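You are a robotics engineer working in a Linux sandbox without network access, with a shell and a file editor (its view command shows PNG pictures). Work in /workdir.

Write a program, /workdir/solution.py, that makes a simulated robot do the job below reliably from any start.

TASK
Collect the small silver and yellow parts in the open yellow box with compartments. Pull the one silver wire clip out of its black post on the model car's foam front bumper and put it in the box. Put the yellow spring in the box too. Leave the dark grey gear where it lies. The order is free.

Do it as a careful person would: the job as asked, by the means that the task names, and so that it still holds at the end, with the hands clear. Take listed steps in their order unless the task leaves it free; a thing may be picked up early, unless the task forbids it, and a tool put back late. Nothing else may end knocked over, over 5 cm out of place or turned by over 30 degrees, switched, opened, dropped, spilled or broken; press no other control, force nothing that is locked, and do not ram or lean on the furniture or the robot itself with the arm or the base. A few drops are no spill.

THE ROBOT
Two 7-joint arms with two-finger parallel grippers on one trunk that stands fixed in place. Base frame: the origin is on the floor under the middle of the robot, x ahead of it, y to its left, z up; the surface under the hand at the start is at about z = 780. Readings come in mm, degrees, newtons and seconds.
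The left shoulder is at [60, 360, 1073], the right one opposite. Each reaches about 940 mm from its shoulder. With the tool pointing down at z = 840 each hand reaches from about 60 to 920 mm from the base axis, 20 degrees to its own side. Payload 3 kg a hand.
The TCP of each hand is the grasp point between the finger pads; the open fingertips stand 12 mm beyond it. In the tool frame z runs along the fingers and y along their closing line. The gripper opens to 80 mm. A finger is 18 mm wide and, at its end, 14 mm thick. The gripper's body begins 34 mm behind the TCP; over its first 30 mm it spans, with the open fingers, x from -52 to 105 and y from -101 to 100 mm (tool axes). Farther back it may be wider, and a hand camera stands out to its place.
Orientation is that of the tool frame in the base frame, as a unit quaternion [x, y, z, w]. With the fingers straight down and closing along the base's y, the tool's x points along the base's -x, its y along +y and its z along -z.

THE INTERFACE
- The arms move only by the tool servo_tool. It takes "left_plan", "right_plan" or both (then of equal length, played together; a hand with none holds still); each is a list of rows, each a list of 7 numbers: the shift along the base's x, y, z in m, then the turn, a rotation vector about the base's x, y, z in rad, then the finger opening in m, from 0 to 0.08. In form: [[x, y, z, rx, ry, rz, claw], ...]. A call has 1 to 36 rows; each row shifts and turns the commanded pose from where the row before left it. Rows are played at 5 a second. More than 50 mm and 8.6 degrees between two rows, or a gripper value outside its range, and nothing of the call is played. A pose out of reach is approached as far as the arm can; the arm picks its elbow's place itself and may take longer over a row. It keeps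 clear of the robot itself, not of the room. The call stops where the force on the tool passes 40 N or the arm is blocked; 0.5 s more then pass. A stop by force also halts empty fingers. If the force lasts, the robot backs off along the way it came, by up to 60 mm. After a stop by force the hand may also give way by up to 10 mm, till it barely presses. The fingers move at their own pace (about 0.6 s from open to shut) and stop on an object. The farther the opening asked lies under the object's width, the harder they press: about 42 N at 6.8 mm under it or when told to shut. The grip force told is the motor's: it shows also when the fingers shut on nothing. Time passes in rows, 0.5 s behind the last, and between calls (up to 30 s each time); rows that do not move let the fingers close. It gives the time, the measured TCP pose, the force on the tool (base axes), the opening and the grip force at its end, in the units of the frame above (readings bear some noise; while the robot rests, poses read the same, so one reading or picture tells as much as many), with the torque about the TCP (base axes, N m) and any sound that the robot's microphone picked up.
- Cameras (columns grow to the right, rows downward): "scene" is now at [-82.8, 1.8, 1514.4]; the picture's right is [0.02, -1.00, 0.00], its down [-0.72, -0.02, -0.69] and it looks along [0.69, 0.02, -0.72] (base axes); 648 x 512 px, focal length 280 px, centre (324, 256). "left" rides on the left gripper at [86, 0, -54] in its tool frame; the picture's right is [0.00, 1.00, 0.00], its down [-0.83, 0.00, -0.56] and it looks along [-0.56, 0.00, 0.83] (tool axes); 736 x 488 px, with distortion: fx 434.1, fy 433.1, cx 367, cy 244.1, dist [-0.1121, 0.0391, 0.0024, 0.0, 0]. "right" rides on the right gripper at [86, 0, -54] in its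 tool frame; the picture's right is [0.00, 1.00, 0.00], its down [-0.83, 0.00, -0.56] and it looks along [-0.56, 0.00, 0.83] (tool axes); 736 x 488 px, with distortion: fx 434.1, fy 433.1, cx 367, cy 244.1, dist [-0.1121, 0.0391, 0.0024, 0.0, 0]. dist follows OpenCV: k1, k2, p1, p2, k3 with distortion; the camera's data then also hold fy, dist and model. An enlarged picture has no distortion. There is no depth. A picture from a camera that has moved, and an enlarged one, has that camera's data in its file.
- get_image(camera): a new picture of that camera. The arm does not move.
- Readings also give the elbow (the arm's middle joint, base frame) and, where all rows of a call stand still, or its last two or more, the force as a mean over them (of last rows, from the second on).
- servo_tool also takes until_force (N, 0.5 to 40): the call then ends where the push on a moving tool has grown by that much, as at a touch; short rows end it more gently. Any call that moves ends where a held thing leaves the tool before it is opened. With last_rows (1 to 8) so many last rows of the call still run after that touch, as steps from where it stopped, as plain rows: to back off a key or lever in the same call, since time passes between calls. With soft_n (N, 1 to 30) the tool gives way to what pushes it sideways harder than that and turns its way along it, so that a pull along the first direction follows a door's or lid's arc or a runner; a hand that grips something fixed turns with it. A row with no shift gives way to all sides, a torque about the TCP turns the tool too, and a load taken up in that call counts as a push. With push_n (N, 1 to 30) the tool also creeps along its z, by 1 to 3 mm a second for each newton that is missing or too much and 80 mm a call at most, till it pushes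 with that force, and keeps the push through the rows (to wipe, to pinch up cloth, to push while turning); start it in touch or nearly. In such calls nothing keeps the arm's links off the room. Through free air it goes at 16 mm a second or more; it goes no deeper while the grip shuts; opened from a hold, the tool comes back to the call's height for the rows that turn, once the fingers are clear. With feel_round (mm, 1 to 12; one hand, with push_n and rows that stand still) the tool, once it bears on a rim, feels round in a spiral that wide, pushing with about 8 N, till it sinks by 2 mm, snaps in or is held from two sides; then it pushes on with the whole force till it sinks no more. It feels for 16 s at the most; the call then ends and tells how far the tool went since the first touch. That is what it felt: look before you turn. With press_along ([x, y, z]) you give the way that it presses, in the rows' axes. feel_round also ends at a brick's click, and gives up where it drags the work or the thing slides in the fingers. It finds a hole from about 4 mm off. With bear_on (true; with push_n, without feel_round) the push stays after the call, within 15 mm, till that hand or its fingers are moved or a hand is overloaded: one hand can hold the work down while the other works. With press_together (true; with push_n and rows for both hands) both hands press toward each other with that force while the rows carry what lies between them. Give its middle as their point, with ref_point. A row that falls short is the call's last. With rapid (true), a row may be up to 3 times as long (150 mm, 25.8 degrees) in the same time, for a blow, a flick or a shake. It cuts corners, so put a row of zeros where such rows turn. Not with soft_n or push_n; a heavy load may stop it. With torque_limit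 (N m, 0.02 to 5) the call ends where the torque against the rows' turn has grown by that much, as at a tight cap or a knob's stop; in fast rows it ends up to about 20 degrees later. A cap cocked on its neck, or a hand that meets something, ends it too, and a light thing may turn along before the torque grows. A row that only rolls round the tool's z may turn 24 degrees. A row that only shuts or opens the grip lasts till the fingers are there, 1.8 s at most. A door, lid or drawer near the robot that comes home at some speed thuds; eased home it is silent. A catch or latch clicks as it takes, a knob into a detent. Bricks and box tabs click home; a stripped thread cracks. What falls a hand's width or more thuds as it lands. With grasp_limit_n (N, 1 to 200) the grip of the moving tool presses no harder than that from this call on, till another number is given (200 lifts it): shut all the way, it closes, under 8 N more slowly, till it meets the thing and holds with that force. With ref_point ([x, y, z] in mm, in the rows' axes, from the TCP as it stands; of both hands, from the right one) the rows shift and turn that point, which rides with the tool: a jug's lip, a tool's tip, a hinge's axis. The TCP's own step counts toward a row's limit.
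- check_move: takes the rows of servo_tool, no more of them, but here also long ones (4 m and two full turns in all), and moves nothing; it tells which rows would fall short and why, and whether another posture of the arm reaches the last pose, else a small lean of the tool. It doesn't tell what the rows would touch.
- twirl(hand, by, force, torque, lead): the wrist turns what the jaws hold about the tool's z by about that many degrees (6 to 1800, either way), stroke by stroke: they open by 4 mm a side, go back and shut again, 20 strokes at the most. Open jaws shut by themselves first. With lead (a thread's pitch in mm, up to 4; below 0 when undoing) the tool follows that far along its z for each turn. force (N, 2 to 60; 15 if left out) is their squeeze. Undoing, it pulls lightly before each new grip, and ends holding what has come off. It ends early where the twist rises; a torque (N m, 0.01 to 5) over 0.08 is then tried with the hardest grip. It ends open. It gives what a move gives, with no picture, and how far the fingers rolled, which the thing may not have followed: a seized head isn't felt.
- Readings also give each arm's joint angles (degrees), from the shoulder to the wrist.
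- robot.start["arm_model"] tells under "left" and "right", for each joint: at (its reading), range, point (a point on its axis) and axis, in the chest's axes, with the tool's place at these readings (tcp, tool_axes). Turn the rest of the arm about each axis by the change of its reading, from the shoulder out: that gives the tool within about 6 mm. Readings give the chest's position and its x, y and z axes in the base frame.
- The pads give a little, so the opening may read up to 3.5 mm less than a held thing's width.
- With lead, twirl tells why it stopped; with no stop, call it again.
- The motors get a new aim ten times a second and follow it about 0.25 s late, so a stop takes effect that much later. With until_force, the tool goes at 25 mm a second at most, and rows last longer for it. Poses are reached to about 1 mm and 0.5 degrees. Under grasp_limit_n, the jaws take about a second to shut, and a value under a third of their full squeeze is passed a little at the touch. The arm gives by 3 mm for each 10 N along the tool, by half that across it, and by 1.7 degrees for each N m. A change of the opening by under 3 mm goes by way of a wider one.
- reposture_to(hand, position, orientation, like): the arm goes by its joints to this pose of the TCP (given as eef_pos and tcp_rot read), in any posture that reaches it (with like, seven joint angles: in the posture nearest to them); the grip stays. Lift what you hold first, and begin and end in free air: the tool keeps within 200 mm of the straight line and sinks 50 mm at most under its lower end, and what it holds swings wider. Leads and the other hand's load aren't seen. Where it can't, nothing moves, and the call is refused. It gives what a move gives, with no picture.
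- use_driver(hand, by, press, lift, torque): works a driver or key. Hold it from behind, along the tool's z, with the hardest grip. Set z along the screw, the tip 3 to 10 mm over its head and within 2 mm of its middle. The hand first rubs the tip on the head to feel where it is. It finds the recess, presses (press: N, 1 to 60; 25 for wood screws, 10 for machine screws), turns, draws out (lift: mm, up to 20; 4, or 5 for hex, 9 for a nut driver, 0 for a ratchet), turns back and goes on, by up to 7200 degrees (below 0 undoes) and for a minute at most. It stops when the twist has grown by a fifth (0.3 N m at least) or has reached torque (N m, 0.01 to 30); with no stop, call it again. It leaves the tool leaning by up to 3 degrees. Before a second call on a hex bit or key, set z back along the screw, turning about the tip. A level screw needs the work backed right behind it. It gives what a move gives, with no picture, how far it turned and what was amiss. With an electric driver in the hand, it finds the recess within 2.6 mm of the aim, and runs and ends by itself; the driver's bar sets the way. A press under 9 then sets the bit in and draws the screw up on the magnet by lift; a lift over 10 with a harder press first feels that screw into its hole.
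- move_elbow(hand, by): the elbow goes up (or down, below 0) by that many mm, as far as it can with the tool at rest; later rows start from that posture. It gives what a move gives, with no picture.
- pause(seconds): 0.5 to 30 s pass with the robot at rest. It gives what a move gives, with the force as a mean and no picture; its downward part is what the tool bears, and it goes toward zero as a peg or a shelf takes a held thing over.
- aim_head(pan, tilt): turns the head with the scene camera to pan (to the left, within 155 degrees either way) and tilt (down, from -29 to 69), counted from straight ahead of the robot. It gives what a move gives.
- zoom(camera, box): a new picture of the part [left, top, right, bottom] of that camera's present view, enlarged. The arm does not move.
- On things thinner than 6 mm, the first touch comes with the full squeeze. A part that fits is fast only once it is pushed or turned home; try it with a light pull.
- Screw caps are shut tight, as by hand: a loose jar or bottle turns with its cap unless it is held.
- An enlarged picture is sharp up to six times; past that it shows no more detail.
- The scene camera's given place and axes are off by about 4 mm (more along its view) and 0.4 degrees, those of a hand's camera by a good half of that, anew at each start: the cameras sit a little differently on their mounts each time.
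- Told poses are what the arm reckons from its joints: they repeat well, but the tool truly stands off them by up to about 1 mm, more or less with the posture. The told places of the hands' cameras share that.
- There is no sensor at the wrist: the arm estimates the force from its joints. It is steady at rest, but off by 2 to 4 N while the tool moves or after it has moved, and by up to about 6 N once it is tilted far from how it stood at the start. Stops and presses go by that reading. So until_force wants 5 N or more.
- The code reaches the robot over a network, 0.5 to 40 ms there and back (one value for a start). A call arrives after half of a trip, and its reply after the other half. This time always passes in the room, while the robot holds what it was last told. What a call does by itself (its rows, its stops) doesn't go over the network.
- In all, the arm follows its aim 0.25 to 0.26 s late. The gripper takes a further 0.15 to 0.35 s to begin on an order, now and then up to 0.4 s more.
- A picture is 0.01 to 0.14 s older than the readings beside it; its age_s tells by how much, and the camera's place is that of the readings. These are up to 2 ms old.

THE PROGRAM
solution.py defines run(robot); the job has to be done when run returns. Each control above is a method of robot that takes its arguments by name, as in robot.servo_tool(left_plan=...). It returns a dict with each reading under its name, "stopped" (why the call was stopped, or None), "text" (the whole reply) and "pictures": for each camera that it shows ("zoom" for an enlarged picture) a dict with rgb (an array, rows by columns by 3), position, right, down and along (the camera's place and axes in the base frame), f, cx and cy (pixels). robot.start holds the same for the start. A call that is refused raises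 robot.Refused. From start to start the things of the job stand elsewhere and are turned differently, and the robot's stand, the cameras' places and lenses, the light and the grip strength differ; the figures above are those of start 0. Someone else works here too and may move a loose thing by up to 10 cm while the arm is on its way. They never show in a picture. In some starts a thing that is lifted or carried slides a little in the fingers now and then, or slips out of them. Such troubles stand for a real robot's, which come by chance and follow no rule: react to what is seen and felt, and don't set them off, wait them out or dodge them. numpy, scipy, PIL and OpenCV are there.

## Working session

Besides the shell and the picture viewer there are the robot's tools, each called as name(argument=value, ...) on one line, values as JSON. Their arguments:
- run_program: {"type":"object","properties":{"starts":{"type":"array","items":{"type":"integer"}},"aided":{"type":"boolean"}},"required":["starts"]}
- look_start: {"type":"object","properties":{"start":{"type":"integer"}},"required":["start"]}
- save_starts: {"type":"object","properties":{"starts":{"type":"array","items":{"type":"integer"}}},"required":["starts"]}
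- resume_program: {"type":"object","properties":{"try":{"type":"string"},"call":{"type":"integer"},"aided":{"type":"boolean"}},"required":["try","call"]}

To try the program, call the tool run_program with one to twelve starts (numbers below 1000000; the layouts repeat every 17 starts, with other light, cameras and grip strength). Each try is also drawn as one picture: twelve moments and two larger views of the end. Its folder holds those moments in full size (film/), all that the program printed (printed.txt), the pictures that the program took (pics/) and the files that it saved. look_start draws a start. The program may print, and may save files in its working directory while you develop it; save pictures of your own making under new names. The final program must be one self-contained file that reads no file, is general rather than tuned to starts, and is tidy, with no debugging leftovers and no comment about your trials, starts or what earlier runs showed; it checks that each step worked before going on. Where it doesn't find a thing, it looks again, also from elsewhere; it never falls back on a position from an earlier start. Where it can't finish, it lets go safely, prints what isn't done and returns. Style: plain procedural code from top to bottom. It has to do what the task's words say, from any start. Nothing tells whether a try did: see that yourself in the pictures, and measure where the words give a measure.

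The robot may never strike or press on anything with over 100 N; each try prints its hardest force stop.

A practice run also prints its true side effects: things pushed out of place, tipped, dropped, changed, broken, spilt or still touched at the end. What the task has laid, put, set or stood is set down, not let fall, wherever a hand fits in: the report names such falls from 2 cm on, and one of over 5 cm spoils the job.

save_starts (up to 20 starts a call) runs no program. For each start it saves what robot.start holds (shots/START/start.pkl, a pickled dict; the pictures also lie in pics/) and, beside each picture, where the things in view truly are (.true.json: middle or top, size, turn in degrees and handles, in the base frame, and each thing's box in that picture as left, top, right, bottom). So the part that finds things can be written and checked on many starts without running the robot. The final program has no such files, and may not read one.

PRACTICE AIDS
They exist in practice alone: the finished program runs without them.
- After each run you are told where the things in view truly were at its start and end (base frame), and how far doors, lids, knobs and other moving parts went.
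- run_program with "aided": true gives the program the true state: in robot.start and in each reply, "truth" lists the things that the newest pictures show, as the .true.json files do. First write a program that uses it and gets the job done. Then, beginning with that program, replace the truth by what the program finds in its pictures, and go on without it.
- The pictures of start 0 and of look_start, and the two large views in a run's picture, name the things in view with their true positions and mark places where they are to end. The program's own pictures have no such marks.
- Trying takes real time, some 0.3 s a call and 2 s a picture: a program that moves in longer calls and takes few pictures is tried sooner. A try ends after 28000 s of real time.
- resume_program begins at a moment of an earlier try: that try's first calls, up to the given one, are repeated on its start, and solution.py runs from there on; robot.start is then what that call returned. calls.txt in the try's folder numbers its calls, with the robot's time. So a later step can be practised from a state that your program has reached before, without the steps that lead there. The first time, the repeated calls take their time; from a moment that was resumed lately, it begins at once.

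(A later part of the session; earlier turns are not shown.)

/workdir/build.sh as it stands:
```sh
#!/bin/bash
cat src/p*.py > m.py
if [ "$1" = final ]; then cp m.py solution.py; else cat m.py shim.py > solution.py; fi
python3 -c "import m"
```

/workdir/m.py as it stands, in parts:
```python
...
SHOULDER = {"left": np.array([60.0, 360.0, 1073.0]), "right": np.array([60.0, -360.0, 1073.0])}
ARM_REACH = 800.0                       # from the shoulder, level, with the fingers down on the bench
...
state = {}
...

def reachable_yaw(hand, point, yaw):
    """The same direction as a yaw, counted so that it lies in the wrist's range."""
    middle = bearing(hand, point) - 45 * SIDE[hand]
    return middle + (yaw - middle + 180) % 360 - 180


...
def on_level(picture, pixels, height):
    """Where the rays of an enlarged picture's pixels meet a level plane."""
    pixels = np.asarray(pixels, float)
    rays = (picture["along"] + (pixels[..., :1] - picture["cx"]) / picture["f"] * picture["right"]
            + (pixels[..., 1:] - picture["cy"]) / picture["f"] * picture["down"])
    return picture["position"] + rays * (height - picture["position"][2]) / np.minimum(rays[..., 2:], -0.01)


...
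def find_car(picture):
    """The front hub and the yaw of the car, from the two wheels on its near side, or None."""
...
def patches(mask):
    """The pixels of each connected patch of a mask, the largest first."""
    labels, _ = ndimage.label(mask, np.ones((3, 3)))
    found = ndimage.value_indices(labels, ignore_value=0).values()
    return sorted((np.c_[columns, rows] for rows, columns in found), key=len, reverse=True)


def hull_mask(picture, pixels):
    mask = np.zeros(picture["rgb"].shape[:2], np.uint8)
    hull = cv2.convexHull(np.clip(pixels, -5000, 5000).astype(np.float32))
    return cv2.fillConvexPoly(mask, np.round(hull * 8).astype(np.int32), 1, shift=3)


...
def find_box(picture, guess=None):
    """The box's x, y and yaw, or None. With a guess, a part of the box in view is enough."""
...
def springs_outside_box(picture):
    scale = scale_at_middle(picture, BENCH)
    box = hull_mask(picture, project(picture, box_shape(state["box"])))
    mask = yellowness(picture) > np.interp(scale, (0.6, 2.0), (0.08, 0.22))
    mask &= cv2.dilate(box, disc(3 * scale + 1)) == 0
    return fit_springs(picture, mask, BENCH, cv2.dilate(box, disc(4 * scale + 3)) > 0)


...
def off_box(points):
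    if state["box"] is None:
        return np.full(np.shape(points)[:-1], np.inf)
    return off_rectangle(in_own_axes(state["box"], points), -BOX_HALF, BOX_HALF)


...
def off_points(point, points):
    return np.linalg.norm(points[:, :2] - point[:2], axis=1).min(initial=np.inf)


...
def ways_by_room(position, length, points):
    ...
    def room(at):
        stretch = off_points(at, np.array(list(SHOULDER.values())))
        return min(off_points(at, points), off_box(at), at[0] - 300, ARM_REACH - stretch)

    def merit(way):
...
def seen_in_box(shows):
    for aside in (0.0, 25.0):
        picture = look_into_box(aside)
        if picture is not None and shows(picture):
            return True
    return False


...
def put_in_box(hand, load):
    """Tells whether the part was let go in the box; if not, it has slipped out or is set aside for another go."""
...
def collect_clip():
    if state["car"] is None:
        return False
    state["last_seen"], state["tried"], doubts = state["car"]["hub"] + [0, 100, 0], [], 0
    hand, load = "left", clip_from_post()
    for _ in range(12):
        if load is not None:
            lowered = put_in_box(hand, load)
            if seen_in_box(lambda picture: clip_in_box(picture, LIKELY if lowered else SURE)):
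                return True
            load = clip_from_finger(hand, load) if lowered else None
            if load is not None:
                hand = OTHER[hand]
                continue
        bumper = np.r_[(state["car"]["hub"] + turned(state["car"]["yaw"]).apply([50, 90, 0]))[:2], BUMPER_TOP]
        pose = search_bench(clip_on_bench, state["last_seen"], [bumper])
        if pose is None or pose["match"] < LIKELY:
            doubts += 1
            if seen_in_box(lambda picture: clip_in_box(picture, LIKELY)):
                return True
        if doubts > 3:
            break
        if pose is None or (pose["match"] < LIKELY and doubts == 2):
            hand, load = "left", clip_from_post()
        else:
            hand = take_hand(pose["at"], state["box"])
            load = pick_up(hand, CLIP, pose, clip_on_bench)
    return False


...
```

```bash
cd /workdir && cat src/p4_find.py
```

```text
# ---------------------------------------------------------------- finding the car and its clip

def wheel_contrast(picture, light, hubs, yaw, white, black):
    """How evenly the rings of a white wheel stand out from the rings of its black tyre."""
    angles = np.radians(np.arange(0, 360, 20))
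    spokes = turned(yaw).apply(np.c_[0 * angles, np.cos(angles), np.sin(angles)])
    hubs = np.c_[hubs, np.full(len(hubs), WHEEL_HEIGHT)][:, None]
    rings = [sample(light, project(picture, hubs + radius * spokes), 4) for radius in (*white, *black)]
    contrast = np.mean(rings[:len(white)], 0) - np.max(rings[len(white):], 0)
    return contrast.mean(1) - 0.5 * contrast.std(1)


def fit_wheel(picture, guess, yaw, reach):
    """The hub of a wheel that is within reach of a guess, or None."""
    scale = pixels_per_mm(picture, [*guess[:2], WHEEL_HEIGHT])
    soft, sharp = log_brightness(picture, 2 * scale), log_brightness(picture, max(0.6 * scale, 0.5))
    hub, score = grid_search(lambda hubs: wheel_contrast(picture, soft, hubs, yaw, (24, 33, 41), (50, 54)),
                             guess[:2], [(reach, 2)])
    hub, _ = grid_search(lambda hubs: wheel_contrast(picture, sharp, hubs, yaw, (42.5,), (46.5,)), hub, [(5, 0.25)])
    return np.r_[hub, WHEEL_HEIGHT] if score > 0.4 else None


def find_car(picture):
    """The front hub and the yaw of the car, from the two wheels on its near side, or None."""
    light = log_brightness(picture, 1.0)
    places = np.stack(np.meshgrid(np.arange(450, 1000, 4.0), np.arange(-700, 700, 4.0), indexing="ij"), -1)
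    scores = np.max([[wheel_contrast(picture, light, row, yaw, (24, 33, 41), (50, 54)) for row in places]
                     for yaw in (-25, 0, 25)], 0)
    peaks = (scores == ndimage.maximum_filter(scores, 15)) & (scores > 0.3)
    wheels = list(zip(places[peaks], scores[peaks]))
    pairs = [(front_score + rear_score, *front, *rear) for front, front_score in wheels for rear, rear_score in wheels
             if front[1] - rear[1] > WHEELBASE / 2 and abs(np.linalg.norm(front - rear) - WHEELBASE) < 20]
    if not pairs:
        return None
    front, rear = np.reshape(max(pairs)[1:], (2, 2))
    yaw = np.degrees(np.arctan2(rear[0] - front[0], front[1] - rear[1]))
    front, rear = fit_wheel(picture, front, yaw, 8), fit_wheel(picture, rear, yaw, 8)
    if front is None or rear is None:
        return None
    return {"hub": front, "yaw": np.degrees(np.arctan2(rear[0] - front[0], front[1] - rear[1]))}


def along_line(points, count):
    """Points spread evenly along a broken line."""
    length = np.r_[0, np.cumsum(np.linalg.norm(np.diff(points, axis=0), axis=1))]
    return np.stack([np.interp(np.linspace(0, length[-1], count), length, axis) for axis in points.T], -1)


def wire_contrast(picture, wire, near):
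    """A function that tells how much brighter than its two sides the wire is, for many places of it."""
    scale = pixels_per_mm(picture, near)
    light = log_brightness(picture, 0.2 * scale)
    tangent = np.gradient(project(picture, near + wire), axis=0)
    across = tangent[:, ::-1] * [scale, -scale] / np.linalg.norm(tangent, axis=1, keepdims=True)

    def contrast(places):
        pixels = project(picture, places[:, None] + wire)
        left, right, *middle = [sample(light, pixels + across * by, 4) for by in (-1.15, 1.15, -0.3, 0.3)]
        middle = np.mean(middle, 0)
        return (np.tanh(2 * (middle - left)) + np.tanh(2 * (middle - right))).mean(1) / 2

    return contrast


def fit_loop(pictures, guess, yaw, reach):
    """The middle of the clip's loop, where its shape matches in all the pictures, or None."""
    shape = along_line(np.vstack([HALF_LOOP[:0:-1] * [1, -1, 1], HALF_LOOP]), 30)
    fits = []
    for roll in (0, -45, 45, -90, 90):
        wire = Rotation.from_euler("xz", [roll, yaw], degrees=True).apply(shape)
        views = [wire_contrast(picture, wire, guess) for picture in pictures]
        fits.append(grid_search(lambda places: np.mean([view(places) for view in views], 0),
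                                guess, [(reach, 0.6), (1.2, 0.15)]))
    loop, score = max(fits, key=lambda fit: fit[1])
    return loop if score > 0.3 else None


def thin_lines(image, fine):
    """For each of eight directions, where a thin line runs that is brighter or darker than both its sides."""
    def moved(by):
        return cv2.warpAffine(image, np.c_[np.eye(2), by * fine], image.shape[1::-1], borderMode=cv2.BORDER_REPLICATE)

    brightness = cv2.blur(image.mean(2), (15, 15)) + 15
    lines = []
    for angle in np.radians(np.arange(0, 180, 22.5)):
        along, across = np.array([[np.sin(angle), np.cos(angle)], [np.cos(angle), -np.sin(angle)]])
        left, middle, right = [np.mean([moved(side * across + step * along) for step in (-1, 0, 1)], 0)
                               for side in (-1.5, 0, 1.5)]
        stands_out = np.maximum(middle - np.maximum(left, right), np.minimum(left, right) - middle).max(2)
        lines.append(cv2.dilate(np.tanh(15 * np.maximum(stands_out / brightness - 0.03, 0)), disc(1)))
    return np.array(lines)


def match_clip(picture, middle, reach, allowed):
    """The likeliest poses of a lying clip within reach of a point and where allowed(places) is true."""
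    fine, border = 2.5, 55
    places, image = from_above(picture, middle, reach + border / fine, fine)
    places = places[border:-border, border:-border]
    lines = thin_lines(image, fine)
    evidence = np.log(lines + 0.08)
    clutter = cv2.blur(lines.mean(0), (90, 90))[border:-border, border:-border] + ~allowed(places)
    lean = (middle - picture["position"])[:2] / (picture["position"][2] - middle[2])
    size, count = len(places), 48
    shape = np.vstack([along_line(CLIP_WIRE, count), CLIP_BLANKS])
    scores, rests = np.full((size, size), -1.0), np.zeros((size, size, 2))
    for (roll, tilt, high_at), yaw in product(CLIP_RESTS, range(0, 360, 6)):
        points = Rotation.from_euler("xyz", [roll, tilt, yaw], degrees=True).apply(shape)
        points = points[:, :2] + (points[:, 2:] - points[:count, 2].min() + 0.6) * lean
        ways = np.round(np.arctan2(*np.gradient(points[:count], axis=0).T[::-1]) / (np.pi / 8)).astype(int) % 8
        cells = np.clip(np.round(points * fine).astype(int) + border, 0, 2 * border)
        wire = sum(evidence[way, i:i + size, j:j + size] for way, (i, j) in zip(ways, cells))
        stray = np.max([lines[round(yaw / 22.5) % 8, i:i + size, j:j + size] for i, j in cells[count:]], 0)
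        score = np.exp(wire / count) - 0.3 * stray - clutter
        rests[score > scores] = yaw, high_at
        scores = np.maximum(scores, score)
    peaks = scores == ndimage.maximum_filter(scores, 2 * border)
    poses = [{"at": place, "yaw": yaw, "high_at": high_at, "match": score}
             for score, place, (yaw, high_at) in zip(scores[peaks], places[peaks], rests[peaks])]
    return sorted(poses, key=lambda pose: -pose["match"])


def find_lying_clip(picture, middle, reach, allowed):
    """The pose of the clip, where a likely place also matches it in the closest view, or None."""
    found = []
    for likely in match_clip(picture, middle, reach, allowed)[:3]:
        if likely["match"] > 0.4 and not any(pose["match"] > SURE for pose in found):
            place = np.r_[likely["at"][:2], middle[2] if middle[2] > MAT else ground_at(likely["at"])]
            pose = match_clip(look(picture["camera"], corners(place, [24, 24, 3])), place, 8, allowed)[0]
            found.append({**pose, "match": max(pose["match"], (pose["match"] + likely["match"]) / 2)})
    return max((pose for pose in found if pose["match"] > 0.46), key=lambda pose: pose["match"], default=None)


def clip_on_bench(picture, middle, reach):
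    """The pose of the clip, if it lies round a point of the bench, or of the bumper if the point is that high."""
    bumper, *others = [hull_mask(picture, project(picture, part)) for part in car_parts()]
    shown = bumper if middle[2] > MAT else 1 - np.max([bumper, *others], 0)
    return find_lying_clip(picture, middle, reach,
                           lambda places: (sample(shown, project(picture, places)) > 0) & (off_box(places) > 0))


def clip_in_box(picture, least_match):
    middle = np.r_[state["box"][:2], BOX_FLOOR]
    pose = find_lying_clip(picture, middle, 95, lambda places: off_box(places) == 0)
    return pose is not None and pose["match"] > least_match


# ---------------------------------------------------------------- finding the box and the spring

def yellowness(picture):
    red, green, blue = cv2.GaussianBlur(picture["rgb"].astype(np.float32), (0, 0), 0.8).transpose(2, 0, 1)
    return (np.minimum(red, green) - blue) / (np.maximum(red, green) + 20)


def disc(radius):
    return cv2.getStructuringElement(cv2.MORPH_ELLIPSE, (2 * max(int(round(radius)), 1) + 1,) * 2)


def patches(mask):
    """The pixels of each connected patch of a mask, the largest first."""
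    labels, _ = ndimage.label(mask, np.ones((3, 3)))
    found = ndimage.value_indices(labels, ignore_value=0).values()
    return sorted((np.c_[columns, rows] for rows, columns in found), key=len, reverse=True)


def hull_mask(picture, pixels):
    mask = np.zeros(picture["rgb"].shape[:2], np.uint8)
    hull = cv2.convexHull(np.clip(pixels, -5000, 5000).astype(np.float32))
    return cv2.fillConvexPoly(mask, np.round(hull * 8).astype(np.int32), 1, shift=3)


def fit_outline(picture, mask, shape, guesses, hidden=None):
    """Move shape(pose) till its outline lies on the mask's. Gives the pose and the share that matches."""
    scale = pixels_per_mm(picture, shape(guesses[0]).mean(0))
    distance = ndimage.distance_transform_edt(mask == 0) - ndimage.distance_transform_edt(mask)
    distance[[0, 1, -2, -1]] = distance[:, [0, 1, -2, -1]] = np.nan
    if hidden is not None:
        distance[hidden] = np.nan
    tolerance = scale + 1.0

    def misses(pose):
        hull = cv2.convexHull(project(picture, shape(pose)).astype(np.float32))[:, 0]
        miss = sample(distance, along_line(np.vstack([hull, hull[:1]]), 120), np.nan)
        miss = miss[np.isfinite(miss)]
        if len(miss) < 45:
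            return np.array([50.0])
        blurred_out = np.clip(np.median(miss), -2, 0)
        return (miss - blurred_out) / tolerance

    fits = []
    for guess in guesses:
        simplex = np.vstack([guess, guess + 4 * np.eye(len(guess))])
        fits.append(optimize.minimize(lambda pose: np.log1p((2 * misses(pose)) ** 2).mean(), guess,
                                      method="Nelder-Mead", options={"initial_simplex": simplex, "xatol": 0.05}))
    pose = min(fits, key=lambda fit: fit.fun).x
    return pose, np.mean(np.abs(misses(pose)) < 1)


def in_base(pose, points, height):
    """Points given in the axes of a thing that stands at (x, y, yaw), in the base frame."""
    points = np.asarray(points, float)
    cos, sin = np.cos(np.radians(pose[2])), np.sin(np.radians(pose[2]))
    flat = pose[:2] + points @ np.array([[cos, sin], [-sin, cos]])
    return np.concatenate([flat, np.full_like(flat[..., :1], height)], -1)


def in_own_axes(pose, points):
    cos, sin = np.cos(np.radians(pose[2])), np.sin(np.radians(pose[2]))
    return (np.asarray(points)[..., :2] - pose[:2]) @ np.array([[cos, -sin], [sin, cos]])


def box_shape(box):
    angles = np.radians(np.arange(7.5, 360, 15))
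    ring = np.c_[np.cos(angles), np.sin(angles)]
    rim, foot = (np.sign(ring) * (BOX_HALF - inset - 8) + 8 * ring for inset in (0, 3.5))
    return np.vstack([in_base(box, rim, BOX_RIM - 0.5), in_base(box, foot, BENCH)])


def divider_edges(picture, box):
    """How sharply the tops of the short dividers show where a box so placed has them."""
    light = log_brightness(picture, 0.3 * pixels_per_mm(picture, [*box[:2], BOX_RIM]))
    tops = np.array([along_line(ends, 20)[3:-3] for ends in DIVIDERS[1:]])
    band = tops[..., None, :] + np.outer(np.linspace(-2.2, 2.2, 9), [1, 0])
    return np.ptp(sample(light, project(picture, in_base(box, band, BOX_RIM - 1))), axis=-1).mean()


def find_box(picture, guess=None):
    """The box's x, y and yaw, or None. With a guess, a part of the box in view is enough."""
    scale = scale_at_middle(picture, BENCH)
    mask = cv2.morphologyEx((yellowness(picture) > 0.3).astype(np.uint8), cv2.MORPH_OPEN, disc(2.5 * scale))
    for pixels in patches(mask)[:3]:
        solid = np.zeros_like(mask)
        solid[pixels[:, 1], pixels[:, 0]] = 1
        solid = ndimage.binary_fill_holes(cv2.morphologyEx(solid, cv2.MORPH_CLOSE, disc(4 * scale)))
        flat = on_level(picture, pixels[::7], (BENCH + BOX_RIM) / 2)[:, :2]
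        middle, sides, angle = cv2.minAreaRect(flat.astype(np.float32))
        if not 80 < max(sides) < 280:
            continue
        guesses = [np.r_[middle, angle + turn] for turn in (0, 90)] if guess is None else [guess]
        box, match = fit_outline(picture, solid, box_shape, guesses)
        if match > (0.6 if guess is None else 0.45):
            ways = [box, box + [0, 0, 180]] if guess is None else [box]
            return max(ways, key=lambda way: divider_edges(picture, way))
    return None


def spring_shape(pose, ground):
    """Points round the two ends of a spring that stands at (x, y) or lies at (x, y, yaw)."""
    angles = np.radians(np.arange(0, 360, 15))
    ends = np.array([[SPRING_RADIUS * np.cos(angle), SPRING_RADIUS * np.sin(angle), end * (SPRING_LENGTH / 2 - 0.5)]
                     for angle in angles for end in (-1, 1)])
    if len(pose) == 2:
        return ends + [*pose, ground + SPRING_LENGTH / 2]
    return turned(pose[2]).apply(ends[:, ::-1]) + [*pose[:2], ground + SPRING_RADIUS]


def fit_springs(picture, mask, ground, hidden=None):
    """Each patch of a mask that has a spring's size, as (how its outline matches, pose), the best first."""
    closed = cv2.morphologyEx(mask.astype(np.uint8), cv2.MORPH_CLOSE, disc(2.5 * scale_at_middle(picture, ground)))
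    found = []
    for pixels in patches(closed)[:12]:
        solid = hull_mask(picture, pixels)
        middle = on_level(picture, np.argwhere(solid).mean(0)[::-1], ground + 17)
        if not 250 < solid.sum() / pixels_per_mm(picture, middle) ** 2 < 2000:
            continue
        fits = [fit_outline(picture, solid, lambda pose: spring_shape(pose, ground), guesses, hidden)
                for guesses in ([middle[:2]], [np.r_[middle[:2], yaw] for yaw in (0, 60, 120)])]
        pose, match = max(fits, key=lambda fit: fit[1] + 0.05 * (len(fit[0]) == 2))
        found.append((match, pose))
    return sorted(found, key=lambda fit: -fit[0])


def springs_outside_box(picture):
    scale = scale_at_middle(picture, BENCH)
    box = hull_mask(picture, project(picture, box_shape(state["box"])))
    mask = yellowness(picture) > np.interp(scale, (0.6, 2.0), (0.08, 0.22))
    mask &= cv2.dilate(box, disc(3 * scale + 1)) == 0
    return fit_springs(picture, mask, BENCH, cv2.dilate(box, disc(4 * scale + 3)) > 0)


def spring_on_bench(picture, middle, reach):
    """The pose of the spring, if it stands or lies outside the box within reach of a point."""
    for match, pose in springs_outside_box(picture):
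        if match > 0.72 and np.abs(pose[:2] - middle[:2]).max() < reach:
            yaw = pose[2] if len(pose) == 3 else None
            return {"at": np.r_[pose[:2], ground_at(pose)], "yaw": yaw, "high_at": 0, "match": match}
    return None


def spring_in_box(picture):
    """Whether the box holds a patch as wide as the spring that is redder than its own yellow."""
    places, image = from_above(picture, np.r_[state["box"][:2], BOX_RIM], 105, 1.0)
    red, green, blue = np.log(image + 10).transpose(2, 0, 1)
    redness, depth = red - green, green - blue
    inside = (np.abs(in_own_axes(state["box"], places)) < BOX_HALF - 4).all(-1) & (depth > 0.3)
    usual = np.polyval(np.polyfit(depth[inside], redness[inside], 1), depth)
    redder = (inside & (redness > usual + 0.05)).astype(np.float32)
    window = disc(SPRING_RADIUS).astype(np.float32)
    return cv2.filter2D(redder, -1, window / window.sum()).max() > 0.25


def other_things(picture, middle):
    """Points of what else lies round a point and stands out from the bluish ground, but is not yellow."""
    places, image = from_above(picture, np.r_[middle[:2], BENCH + 10], 110, 1.0)
    red, green, blue = np.log(image + 10).transpose(2, 0, 1)
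    light, warmth = image.mean(2), np.maximum(red, green) - blue
    dark = light < 0.6 * cv2.morphologyEx(light, cv2.MORPH_CLOSE, disc(22))
    bright = (light > 1.6 * cv2.morphologyEx(light, cv2.MORPH_OPEN, disc(26))) & (off_mat(places) < -8)
    yellow = cv2.dilate((np.minimum(red, green) > blue + 0.3).astype(np.uint8), disc(5))
    mask = (((dark | bright) & (warmth > -0.25)) | (warmth > 0.1)) & (yellow == 0)
    mask = cv2.morphologyEx(mask.astype(np.uint8), cv2.MORPH_CLOSE, disc(3))
    for part in car_parts():
        mask[sample(cv2.dilate(hull_mask(picture, project(picture, part)), disc(12)), project(picture, places)) > 0] = 0
    mask = cv2.dilate(cv2.erode(mask, disc(7)), disc(9))
    points = places[::3, ::3][mask[::3, ::3] > 0]
    return np.vstack([points - 4 * UP, points + 8 * UP])
```

```bash
cd /workdir && ls runs/049_start46 runs/049_start46/pics | head -150 && sed -n 165,260p runs/049_start46/calls.txt | cut -c1-170
```

```text
runs/049_start46:
calls.txt
film
film.png
pics
printed.txt
solution.py

runs/049_start46/pics:
000_left.json
000_left.png
000_right.json
000_right.png
000_scene.json
000_scene.png
005_scene.json
005_scene.png
006_zoom.json
006_zoom.png
007_zoom.json
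007_zoom.png
012_zoom.json
012_zoom.png
018_zoom.json
018_zoom.png
022_zoom.json
022_zoom.png
026_zoom.json
026_zoom.png
029_zoom.json
029_zoom.png
049_zoom.json
049_zoom.png
052_zoom.json
052_zoom.png
054_zoom.json
054_zoom.png
056_zoom.json
056_zoom.png
060_zoom.json
060_zoom.png
063_zoom.json
063_zoom.png
065_zoom.json
065_zoom.png
067_zoom.json
067_zoom.png
071_zoom.json
071_zoom.png
074_zoom.json
074_zoom.png
078_zoom.json
078_zoom.png
092_zoom.json
092_zoom.png
097_zoom.json
097_zoom.png
099_zoom.json
099_zoom.png
103_zoom.json
103_zoom.png
123_zoom.json
123_zoom.png
126_zoom.json
126_zoom.png
130_zoom.json
130_zoom.png
136_zoom.json
136_zoom.png
138_zoom.json
138_zoom.png
144_zoom.json
144_zoom.png
146_zoom.json
146_zoom.png
157_zoom.json
157_zoom.png
162_zoom.json
162_zoom.png
171_zoom.json
171_zoom.png
173_zoom.json
173_zoom.png
175_zoom.json
175_zoom.png
176_zoom.json
176_zoom.png
181_zoom.json
181_zoom.png
186_zoom.json
186_zoom.png
193_zoom.json
193_zoom.png
205_zoom.json
205_zoom.png
213_zoom.json
213_zoom.png
214_zoom.json
214_zoom.png
215_zoom.json
215_zoom.png
216_zoom.json
216_zoom.png
217_zoom.json
217_zoom.png
219_scene.json
219_scene.png
220_zoom.json
220_zoom.png
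221_zoom.json
221_zoom.png
229_zoom.json
229_zoom.png
268_scene.json
268_scene.png
269_zoom.json
269_zoom.png
270_zoom.json
270_zoom.png
271_zoom.json
271_zoom.png
272_zoom.json
272_zoom.png
273_zoom.json
273_zoom.png
274_zoom.json
274_zoom.png
276_scene.json
276_scene.png
277_zoom.json
277_zoom.png
278_zoom.json
278_zoom.png
286_zoom.json
286_zoom.png
393_scene.json
393_scene.png
394_zoom.json
394_zoom.png
395_zoom.json
395_zoom.png
396_zoom.json
396_zoom.png
397_zoom.json
397_zoom.png
398_zoom.json
398_zoom.png
399_zoom.json
399_zoom.png
401_scene.json
165 200.8 s zoom
166 201.1 s check_move
167 202.8 s servo_tool
168 203.7 s servo_tool
169 205.2 s servo_tool
170 206.5 s servo_tool
171 209.0 s servo_tool
172 210.3 s servo_tool
173 210.4 s check_move
174 213.4 s servo_tool
175 214.4 s pause
176 214.4 s zoom
177 215.2 s servo_tool
178 217.5 s servo_tool
179 219.4 s servo_tool
180 220.9 s servo_tool
181 222.2 s servo_tool
182 226.8 s servo_tool
183 226.8 s zoom
184 227.3 s zoom
185 227.4 s zoom
186 228.1 s zoom
187 228.2 s zoom
188 229.6 s aim_head
189 229.6 s get_image
190 229.6 s zoom
191 230.6 s zoom
192 231.0 s check_move
193 231.0 s check_move
194 231.0 s check_move
195 231.0 s check_move
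196 236.0 s servo_tool
197 236.8 s servo_tool
198 237.8 s pause
199 237.8 s zoom
200 238.0 s check_move
201 238.0 s check_move
202 238.1 s check_move
203 238.1 s check_move
204 238.1 s check_move
205 238.2 s check_move
206 238.2 s check_move
207 238.2 s check_move
208 238.2 s check_move
209 238.3 s check_move
210 238.3 s check_move
211 238.3 s check_move
212 238.3 s check_move
213 238.4 s check_move
214 238.4 s check_move
215 238.4 s check_move
216 238.4 s check_move
217 238.5 s check_move
218 238.5 s check_move
219 238.5 s check_move
220 238.5 s check_move
221 238.6 s check_move
222 238.6 s check_move
223 238.6 s check_move
224 238.6 s check_move
225 238.7 s check_move
226 238.7 s check_move
227 238.7 s check_move
228 238.7 s check_move
229 238.8 s check_move
230 238.8 s check_move
231 238.8 s check_move
232 238.9 s check_move
233 238.9 s check_move
234 238.9 s check_move
235 243.3 s servo_tool
236 244.6 s aim_head
237 244.6 s get_image
238 244.6 s zoom
239 245.3 s zoom
240 245.6 s zoom
241 245.6 s zoom
242 246.5 s zoom
243 246.5 s zoom
244 248.0 s aim_head
245 248.0 s get_image
246 248.0 s zoom
247 249.0 s zoom
248 249.4 s check_move
249 249.4 s check_move
250 249.4 s check_move
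251 249.4 s check_move
252 254.4 s servo_tool
253 255.1 s servo_tool
254 256.1 s pause
255 256.1 s zoom
256 256.2 s check_move
257 256.2 s check_move
258 256.3 s check_move
259 256.3 s check_move
260 256.3 s check_move
```

```bash
cd /workdir && sed -n 385,405p src/p5_task.py; sed -n '/^def possible_grasps/,/^def plan_grasp/p' src/p5_task.py; cat mont.py; cat f.sh; cat shim.py
```

```text
def come_over(hand, part, pose, finder):
    """Bring the open fingers over a part, looking again at each stage. Gives its pose and the grasp, or None."""
    others = other_things(look_down(hand, pose["at"], 110), pose["at"])
    grasp = plan_grasp(hand, part, pose, others)
    if grasp is None and off_box(pose["at"]) < 25 and state["nudges"] < 2:
        nudge_box(hand, pose["at"])
    for height in (150, 80, 80):
        if grasp is None or not grasp["square"]:
            break
        before = grasp
        set_fingers(hand, grasp["opening"] + 6)
        if not travel(hand, np.r_[grasp["position"][:2], pose["at"][2] + height], grasp["yaw"]):
            return None
        picture = look(hand, corners(pose["at"] + 20 * UP, [height * 0.6, height * 0.6, 25]))
        pose = finder(picture, pose["at"], height * 0.4)
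        grasp = pose and plan_grasp(hand, part, pose, others)
        if (height < 100 and grasp and np.linalg.norm(grasp["position"] - before["position"]) < 6
                and abs(grasp["yaw"] - before["yaw"]) < 20):
            break
    return grasp and (pose, grasp)

def possible_grasps(hand, part, pose):
    """The ways to get a part between the pads, the best first. Only a square one is fit to carry it by."""
    standing = pose["yaw"] is None
    axis = bearing(hand, pose["at"]) if standing else pose["yaw"]
    tips = 31 if standing else part["tips"]
    pitches = (0, 22, -48) if tips == 0 else (0, 18)
    # A finger that stands on the mat passes over a flat part beside it.
    beside_mat = tips == 0 and off_mat(in_base([*pose["at"][:2], axis], [part["grip_at"], 0], MAT)) > -2
    grasps = []
    for turn, pitch, ahead, aside, spare in product(range(0, 360, 15), pitches, (0, 4, -4, 6, -6, 8, -8, 12, -12),
                                                    (0, 14, -14, 26, -26), (14, 8)):
        cos, sin = (1, 0) if standing else np.abs([np.cos(np.radians(turn)), np.sin(np.radians(turn))])
        extent = part["catch"][1] if standing else np.dot(part["catch"], [cos, sin])
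        opening = np.dot(part["size"], [sin, cos]) + spare + 2 * abs(aside)
        if opening > 80 or abs(ahead) > extent / 2 - (2 if pitch else -2):
            continue
        yaw = reachable_yaw(hand, pose["at"], axis + turn)
        square = sin < 0.01 and pitch == aside == 0 and abs(ahead) <= 8
        along = ahead + (pose["high_at"] if pitch else part["grip_at"]) * np.cos(np.radians(turn))
        middle = in_base([*pose["at"][:2], yaw], [along, aside], pose["at"][2] + tips)
        cost = abs(yaw - bearing(hand, pose["at"])) + 10 * abs(ahead) + 8 * abs(aside) + 5 * abs(pitch) - 5 * spare
        cost += 400 * (not square) + 200 * sin + 300 * state["tried"].count((turn, pitch))
        cost += 300 * mat_overlap(middle, yaw, opening) if beside_mat else 0
        grasps.append((cost, turn, yaw, pitch, middle, opening, square))
    for _, turn, yaw, pitch, middle, opening, square in sorted(grasps, key=lambda grasp: grasp[0]):
        lowest = tool(yaw, pitch).apply([8 * np.sign(pitch), 0, FINGERTIP])
        yield {"position": middle - lowest, "yaw": yaw, "pitch": pitch, "opening": opening, "square": square,
               "kind": (turn, pitch), "tips": tips}


def plan_grasp(hand, part, pose, others):
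import sys,cv2,numpy as np,os
out=sys.argv[1]; cols=int(sys.argv[2]); sc=float(sys.argv[3]); fs=sys.argv[4:]
ims=[]
for f in fs:
    im=cv2.imread(f); 
    h,w=im.shape[:2]; k=min(736*sc/w,488*sc/h)
    im=cv2.resize(im,(int(w*k),int(h*k)),interpolation=cv2.INTER_AREA if k<1 else cv2.INTER_CUBIC)
    c=np.zeros((int(488*sc)+1,int(736*sc)+1,3),np.uint8); c[:im.shape[0],:im.shape[1]]=im
    lab='/'.join(f.split('/')[-3::2]) if f.count('/')>=2 else f
    cv2.putText(c,lab,(3,14),0,0.45,(0,255,255),1); ims.append(c)
while len(ims)%cols: ims.append(ims[0]*0)
cv2.imwrite(out,np.vstack([np.hstack(ims[i:i+cols]) for i in range(0,len(ims),cols)]))
#!/bin/bash
grep -v "check left\|check right\|find_box\|look_into" $1/log.txt | sed "s/stopped in row/STOP/; s/(left hand): //; s/(right hand): //; s/; the commanded pose[^{]*//; s/the force on the tool changed by as much as was asked/touch/; s/'//g; s/  */ /g; s/\([0-9]\.[0-9]\)[0-9]\{4,\}/\1/g" | awk -v a=$2 '/^#/{n=substr($1,2)+0} n>=a' | head -${3:-30} | cut -c1-${4:-200}


# ---- practice-only logging
import pickle as _pk, time as _time
np.set_printoptions(precision=1, suppress=True, linewidth=200)
_LOG = open('log.txt', 'w'); _N = [0]; _T = {}
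def _p(*a): print(' '.join(map(str,a)).replace('array','').replace('np.float64','').replace('np.True_','True').replace('np.False_','False'), file=_LOG, flush=True)
class _Spy:
    def __init__(s, r): s.r = r; s.start = r.start; s.Refused = r.Refused; s.note(r.start)
    def note(s, out):
        for t in out.get('truth', []) or []:
            if t['name'] in ('body clip', 'shock spring', 'parts tray', 'model race car', 'front left body pad', 'pinion gear'):
                v = (t['centre'], t.get('yaw'), t.get('tilt'), t.get('foot_top_z'))
                _T[t['name']] = v
    def __getattr__(s, n):
        def f(**k):
            old = dict(_T)
            out = getattr(s.r, n)(**k); _N[0] += 1; s.note(out)
            if n == 'servo_tool':
                h = 'left' if 'left_plan' in k else 'right'
                _p(f"#{_N[0]} t{out['clock']} {h[0]} n{len(k[h+'_plan'])}", out[h+'_eef_pos'], 'F', out[h+'_wrist_force'], 'w', out[h+'_width'], out[h+'_grasp_force'], 'q7', out[h+'_joint angles'][6], out['stopped'] or '', [l for l in out['text'].split('\n') if 'sound' in l or 'heard' in l or 'short' in l] or '', {a: b for a, b in _T.items() if old.get(a) != b} or '')
            if n == 'check_move' and 'short' in out['text']: _p('  check', out['text'][:150])
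            return out
        return f
def _wrap(name, show=True):
    fn = globals()[name]
    def w(*a, **k):
        t = _time.time(); r = fn(*a, **k)
        _p(' ', name, '->', 'pic' if isinstance(r, dict) and 'rgb' in r else [(round(float(q['match']),2),q['at'][:2],q['yaw'],q['high_at']) for q in r[:3]] if name=='match_clip' else r, f'{_time.time()-t:.1f}s'); return r
    globals()[name] = w
for _n in ('find_car', 'fit_wheel', 'fit_loop', 'find_box', 'spring_on_bench', 'clip_on_bench', 'match_clip', 'clip_in_box', 'spring_in_box', 'plan_grasp', 'plan_spot', 'lower_into_box', 'pull_clip', 'look_into_box') + tuple(globals().get('_MORE', ())):
    if _n in globals(): _wrap(_n)
_look = look
def look(name, points):
    p = _look(name, points); _p('  look', name, _N[0])
    q = dict(p); q['rgb'] = cv2.imencode('.png', p['rgb'][..., ::-1])[1]; q['box'] = state.get('box'); q['T'] = dict(_T); q['name'] = name; q['car'] = state.get('car')
    q['tool'] = None if name == 'scene' else (tool_pose(name)[0], tool_pose(name)[1].as_quat(), gap(name))
    _pk.dump(q, open(f'look{_N[0]:03d}.pkl', 'wb')); return p
_run = run
def run(robot):
    _run(_Spy(robot)); _p('END', _T)
```

```bash
cd /workdir && P=runs/049_start46/pics; python3 mont.py v/false46.png 3 0.7 $P/213_zoom.png $P/214_zoom.png $P/219_scene.png $P/220_zoom.png $P/221_zoom.png $P/229_zoom.png
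```

```text
(no output)
```

View /workdir/v/false46.png

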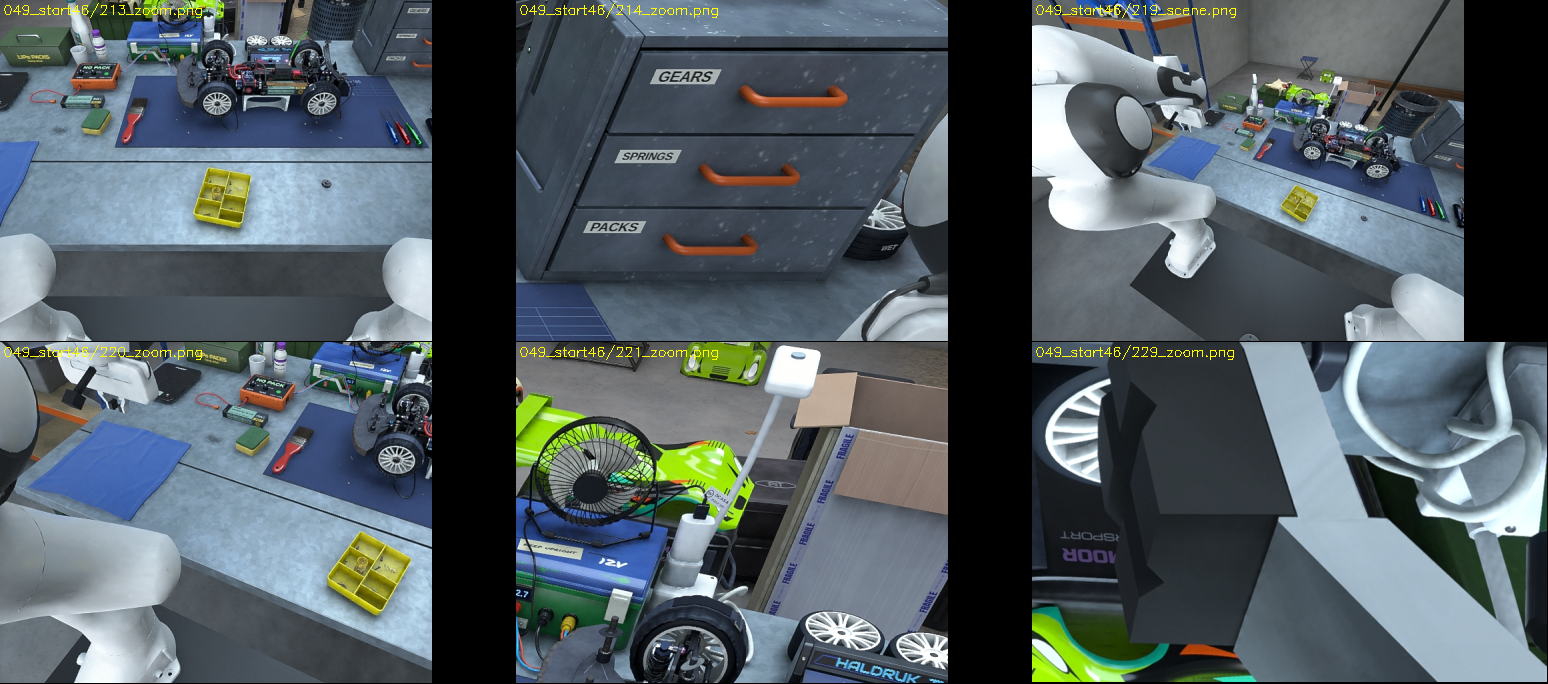

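```bash
cd /workdir && cat > t23.py <<'EOF'
import json, cv2, numpy as np, m, glob, sys
def load(p):
    d = json.load(open(p.replace('.png', '.json')))
    d = {k: (np.array(v, float) if isinstance(v, list) else v) for k, v in d.items()}
    d['rgb'] = cv2.imread(p)[..., ::-1].copy()
    return d
P = 'runs/049_start46/pics/'
print(json.load(open(P + '221_zoom.json')))
pic = load(P + '213_zoom.png')
m.state.update(box=None, car=None)
m.state['box'] = m.find_box(pic); m.state['car'] = m.find_car(pic)
print(m.state)
for n in ('213', '220', '221', '277', '278'):
    pic = load(P + n + '_zoom.png')
    print(n, [(round(a, 2), np.round(b)) for a, b in m.springs_outside_box(pic)])
EOF
python3 t23.py; cat runs/049_start46/printed.txt
```

```text
{'position': [-91.8, 33.5, 1511.9], 'right': [0.4212, -0.907, 0.0], 'down': [-0.6743, -0.3131, -0.6688], 'along': [0.6066, 0.2817, -0.7435], 'f': 1479.4, 'cx': -384.5, 'cy': 845.4, 'age_s': 0.044}
{'box': array([403.88605869, -16.50861872, 346.86290505]), 'car': {'hub': array([6.97e+02, 7.50e-01, 8.80e+02]), 'yaw': np.float64(-0.17428320243501771)}}
213 [(np.float64(0.58), array([1237., -965.,   39.])), (np.float64(0.57), array([1111.,  150.,  184.])), (np.float64(0.51), array([1063., -840.,   91.])), (np.float64(0.4), array([808., 433.]))]
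220 [(np.float64(0.98), array([1511.,  -12.])), (np.float64(0.82), array([1594.,   52.,   30.])), (np.float64(0.75), array([1510.,   74.,  144.])), (np.float64(0.7), array([1532.,  133.])), (np.float64(0.62), array([1110.,  148.,  181.])), (np.float64(0.42), array([807., 433.])), (np.float64(0.35), array([1161.,  260.,   23.]))]
221 [(np.float64(0.78), array([1525.,  -12.,   -5.])), (np.float64(0.62), array([1508.,   71.,  128.])), (np.float64(0.49), array([1105.,  144.,   11.]))]
277 [(np.float64(1.0), array([1522.,  -10.,   -5.])), (np.float64(0.77), array([1581.,   45.,   34.])), (np.float64(0.7), array([1533.,  133.])), (np.float64(0.68), array([1511.,   73.,  -35.])), (np.float64(0.6), array([1110.,  148.,  181.])), (np.float64(0.47), array([1153.,  256.,   23.])), (np.float64(0.4), array([807., 433.])), (np.float64(0.28), array([1105.,  304.,    9.]))]
278 [(np.float64(0.78), array([1525.,  -12.,   -4.])), (np.float64(0.57), array([1508.,   73.,  131.])), (np.float64(0.52), array([1105.,  144.,   10.]))]
Not done: the yellow spring was not seen in the box.
```

```bash
cd /workdir && python3 - <<'EOF'
import re
def sub(path, a, b):
    s = open(path).read(); assert s.count(a) == 1, (path, a, s.count(a)); open(path, 'w').write(s.replace(a, b))
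sub('src/p2_motion.py', '''def reachable_yaw(hand, point, yaw):''', '''def spare_reach(point):
    """How much farther than a point of the bench the nearer arm reaches."""
    return ARM_REACH - min(np.linalg.norm(point[:2] - shoulder[:2]) for shoulder in SHOULDER.values())


def reachable_yaw(hand, point, yaw):''')
sub('src/p5_task.py', '''        stretch = off_points(at, np.array(list(SHOULDER.values())))
        return min(off_points(at, points), off_box(at), at[0] - 300, ARM_REACH - stretch)
''', '''        return min(off_points(at, points), off_box(at), at[0] - 300, spare_reach(at))
''')
sub('src/p4_find.py', '''    """Each patch of a mask that has a spring's size, as (how its outline matches, pose), the best first."""''',
 '''    """Each patch of a mask near the arms that has a spring's size, as (how its outline matches, pose), best first."""''')
sub('src/p4_find.py', '''    for pixels in patches(closed)[:12]:
        solid = hull_mask(picture, pixels)
        middle = on_level(picture, np.argwhere(solid).mean(0)[::-1], ground + 17)
''', '''    near = [pixels for pixels in patches(closed) if spare_reach(on_level(picture, pixels.mean(0), ground)) > -100]
    for pixels in near[:12]:
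        solid = hull_mask(picture, pixels)
        middle = on_level(picture, np.argwhere(solid).mean(0)[::-1], ground + 17)
''')
sub('src/p5_task.py', '''            if load is not None:
                put_in_box(hand, load)
            near = state["last_seen"]
''', '''            if load is not None and put_in_box(hand, load) and seen_in_box(spring_in_box):
                return True
            near = state["last_seen"]
''')
EOF
cat src/p*.py > m.py; python3 t23.py; awk 'length>120{print FILENAME": "FNR}' src/*.py; python3 -m pyflakes m.py 2>&1 | head; ls shots | head -40; ls shots/0
```

```text
{'position': [-91.8, 33.5, 1511.9], 'right': [0.4212, -0.907, 0.0], 'down': [-0.6743, -0.3131, -0.6688], 'along': [0.6066, 0.2817, -0.7435], 'f': 1479.4, 'cx': -384.5, 'cy': 845.4, 'age_s': 0.044}
{'box': array([403.88605869, -16.50861872, 346.86290505]), 'car': {'hub': array([6.97e+02, 7.50e-01, 8.80e+02]), 'yaw': np.float64(-0.17428320243501771)}}
213 [(np.float64(0.4), array([808., 433.]))]
220 [(np.float64(0.42), array([807., 433.]))]
221 []
277 [(np.float64(0.4), array([807., 433.]))]
278 []
python3.13: No module named pyflakes
0
1
10
11
12
13
14
15
16
2
3
4
5
6
7
8
9
pics
start.pkl
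```

```bash
cd /workdir && cat > t24.py <<'EOF'
import json, cv2, numpy as np, m, glob, sys
from multiprocessing import Pool
def load(p):
    d = json.load(open(p.replace('.png', '.json')))
    d = {k: (np.array(v, float) if isinstance(v, list) else v) for k, v in d.items()}
    d['rgb'] = cv2.imread(p)[..., ::-1].copy()
    return d
def one(run):
    out = [run]
    m.state.update(box=None, car=None)
    seen = 0
    for p in sorted(glob.glob(run + '/pics/*_zoom.png')):
        d = json.load(open(p.replace('.png', '.json')))
        if d['position'][2] < 1450 or d['f'] > 900: continue
        seen += 1
        if seen > 9: break
        pic = load(p)
        b = m.find_box(pic)
        if b is not None: m.state['box'] = b
        if m.state['box'] is None: continue
        out.append('   %s pan %d %s' % (p[-12:-9], np.degrees(np.arctan2(d['along'][1], d['along'][0])), [(round(float(a), 2), np.round(b).tolist()) for a, b in m.springs_outside_box(pic)]))
    return '\n'.join(out)
with Pool(4) as P:
    print('\n'.join(P.map(one, sorted(glob.glob('runs/049_*')))))
EOF
python3 t24.py; ./build.sh final; md5sum solution.py; wc -l solution.py
```

```text
runs/049_start41
   006 pan 0 [(0.76, [526.0, -156.0]), (0.55, [823.0, 509.0, 38.0])]
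   007 pan 0 [(0.74, [526.0, -155.0]), (0.45, [813.0, 501.0])]
   059 pan 0 [(0.83, [526.0, -155.0]), (0.4, [816.0, 502.0])]
   100 pan 0 [(0.45, [813.0, 501.0])]
   105 pan 24 [(0.56, [821.0, 507.0, 37.0])]
   112 pan -25 [(0.82, [687.0, -861.0, 88.0])]
runs/049_start42
   006 pan 0 [(0.85, [526.0, -158.0]), (0.54, [823.0, 501.0, 39.0])]
   007 pan 0 [(0.92, [526.0, -158.0]), (0.54, [823.0, 501.0, 39.0])]
   120 pan 0 [(0.99, [526.0, -158.0]), (0.54, [823.0, 501.0, 39.0])]
   154 pan 0 [(1.0, [504.0, -127.0]), (0.54, [823.0, 501.0, 39.0])]
   193 pan 0 [(0.54, [823.0, 500.0, 40.0])]
   199 pan 25 [(0.82, [628.0, 1011.0, 2.0]), (0.54, [821.0, 502.0, 40.0])]
   207 pan -25 [(0.81, [683.0, -861.0, 86.0])]
runs/049_start43
   006 pan 0 [(0.99, [469.0, -113.0]), (0.41, [755.0, 533.0]), (0.31, [922.0, -204.0, -23.0])]
   007 pan 0 [(0.99, [469.0, -113.0]), (0.41, [755.0, 533.0]), (0.39, [930.0, -207.0, -24.0])]
   058 pan 0 [(0.99, [469.0, -113.0]), (0.41, [755.0, 533.0]), (0.31, [915.0, -200.0, -28.0])]
   093 pan 0 [(0.68, [454.0, -24.0, 82.0]), (0.41, [755.0, 533.0]), (0.33, [923.0, -204.0, -24.0])]
   133 pan 0 [(0.41, [755.0, 533.0]), (0.33, [927.0, -206.0, -29.0])]
   140 pan 25 [(0.61, [888.0, -91.0]), (0.53, [767.0, 543.0, 43.0])]
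   148 pan -25 [(0.66, [625.0, -816.0, 82.0]), (0.22, [905.0, -195.0])]
runs/049_start44
   006 pan 0 [(0.95, [521.0, -209.0]), (0.53, [816.0, 448.0, 38.0])]
   007 pan 0 [(0.83, [520.0, -208.0]), (0.54, [816.0, 448.0, 38.0])]
   058 pan 0 [(0.95, [521.0, -208.0]), (0.53, [816.0, 449.0, 38.0])]
   099 pan 0 [(0.54, [816.0, 448.0, 38.0])]
   105 pan 25 [(0.4, [804.0, 437.0, 45.0])]
   113 pan -24 [(0.69, [677.0, -906.0, 52.0])]
runs/049_start45
   006 pan 0 [(0.71, [523.0, -161.0]), (0.38, [814.0, 497.0])]
   007 pan 0 [(0.72, [523.0, -162.0]), (0.39, [814.0, 497.0])]
   058 pan 0 [(0.7, [523.0, -162.0]), (0.54, [823.0, 504.0, 39.0])]
   094 pan 0 [(0.75, [508.0, -112.0]), (0.38, [814.0, 497.0])]
   135 pan 0 [(0.54, [823.0, 504.0, 39.0])]
   142 pan 24 [(0.53, [824.0, 501.0, 38.0]), (0.33, [177.0, 632.0, 75.0])]
   150 pan -25 [(0.88, [679.0, -866.0, 74.0])]
runs/049_start46
   006 pan 0 [(0.74, [517.0, -212.0]), (0.38, [808.0, 432.0])]
   007 pan 0 [(0.82, [517.0, -212.0]), (0.37, [805.0, 434.0])]
   175 pan 0 [(0.78, [517.0, -212.0]), (0.4, [808.0, 433.0])]
   213 pan 0 [(0.4, [808.0, 433.0])]
   220 pan 24 [(0.42, [807.0, 433.0])]
   269 pan 0 [(0.41, [808.0, 435.0])]
   277 pan 25 [(0.4, [807.0, 433.0])]
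   394 pan 0 [(0.53, [816.0, 442.0, 38.0])]
   402 pan 25 [(0.47, [803.0, 427.0, 51.0])]
runs/049_start47
   006 pan 0 [(1.0, [572.0, -153.0]), (0.47, [861.0, 502.0, 39.0])]
   007 pan 0 [(1.0, [572.0, -153.0]), (0.47, [861.0, 502.0, 39.0])]
   059 pan 0 [(1.0, [572.0, -153.0]), (0.55, [862.0, 502.0, 43.0])]
   100 pan 0 [(0.49, [861.0, 502.0, 38.0])]
   105 pan 24 [(0.55, [860.0, 503.0, 40.0]), (0.21, [436.0, 1046.0])]
   113 pan -24 [(0.66, [727.0, -826.0, 87.0])]
runs/049_start48
   006 pan 0 [(0.79, [529.0, -107.0]), (0.56, [822.0, 558.0, 44.0])]
   007 pan 0 [(0.83, [528.0, -107.0]), (0.4, [815.0, 549.0])]
   059 pan 0 [(0.91, [526.0, -106.0]), (0.53, [822.0, 558.0, 44.0])]
   100 pan 0 [(0.56, [822.0, 558.0, 44.0])]
   105 pan 25 [(0.56, [822.0, 557.0, 43.0])]
   113 pan -24 [(0.82, [690.0, -810.0, 67.0]), (0.76, [400.0, -1115.0, 106.0])]
runs/049_start49
   006 pan 0 [(0.89, [520.0, -155.0]), (0.53, [812.0, 502.0, 43.0])]
   007 pan 0 [(0.82, [519.0, -155.0]), (0.4, [803.0, 495.0]), (0.22, [808.0, 354.0])]
   059 pan 0 [(0.88, [520.0, -155.0]), (0.42, [804.0, 495.0])]
   100 pan 0 [(0.41, [802.0, 496.0]), (0.32, [822.0, 354.0, -11.0])]
   105 pan 25 [(0.46, [801.0, 491.0, 49.0])]
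   113 pan -24 [(0.86, [680.0, -857.0, 86.0])]
runs/049_start50
   006 pan 0 [(0.75, [524.0, -208.0]), (0.53, [814.0, 450.0, 39.0])]
   007 pan 0 [(0.77, [523.0, -208.0]), (0.53, [814.0, 450.0, 39.0])]
   061 pan 0 [(0.76, [523.0, -208.0]), (0.53, [815.0, 450.0, 38.0])]
   103 pan 0 [(0.53, [815.0, 450.0, 39.0])]
   110 pan 25 [(0.44, [803.0, 438.0, 50.0])]
   118 pan -24 [(0.78, [678.0, -904.0, 44.0])]
runs/049_start51
   006 pan 0 [(0.79, [465.0, -111.0]), (0.53, [755.0, 536.0, 44.0]), (0.2, [887.0, -194.0])]
   007 pan 0 [(0.82, [464.0, -111.0]), (0.42, [747.0, 528.0]), (0.22, [887.0, -193.0])]
   059 pan 0 [(0.95, [465.0, -111.0]), (0.42, [747.0, 528.0]), (0.33, [922.0, -199.0, 173.0])]
   100 pan 0 [(0.38, [743.0, 529.0]), (0.22, [888.0, -194.0])]
   104 pan 24 [(0.67, [875.0, -98.0, 140.0]), (0.38, [745.0, 528.0])]
   112 pan -24 [(0.81, [615.0, -801.0, 85.0]), (0.22, [892.0, -192.0])]
runs/049_start52
   006 pan 0 [(0.99, [575.0, -205.0]), (0.45, [866.0, 442.0])]
   007 pan 0 [(0.99, [575.0, -205.0]), (0.44, [866.0, 442.0])]
   058 pan 0 [(0.98, [575.0, -205.0]), (0.46, [866.0, 442.0])]
   099 pan 0 [(0.45, [866.0, 442.0])]
   106 pan 25 [(0.35, [860.0, 445.0])]
   115 pan -24 [(0.68, [720.0, -911.0, 115.0]), (0.22, [529.0, 126.0])]
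1d32c17fdee0e0f3d86095c527e6ac28  solution.py
1281 solution.py
```

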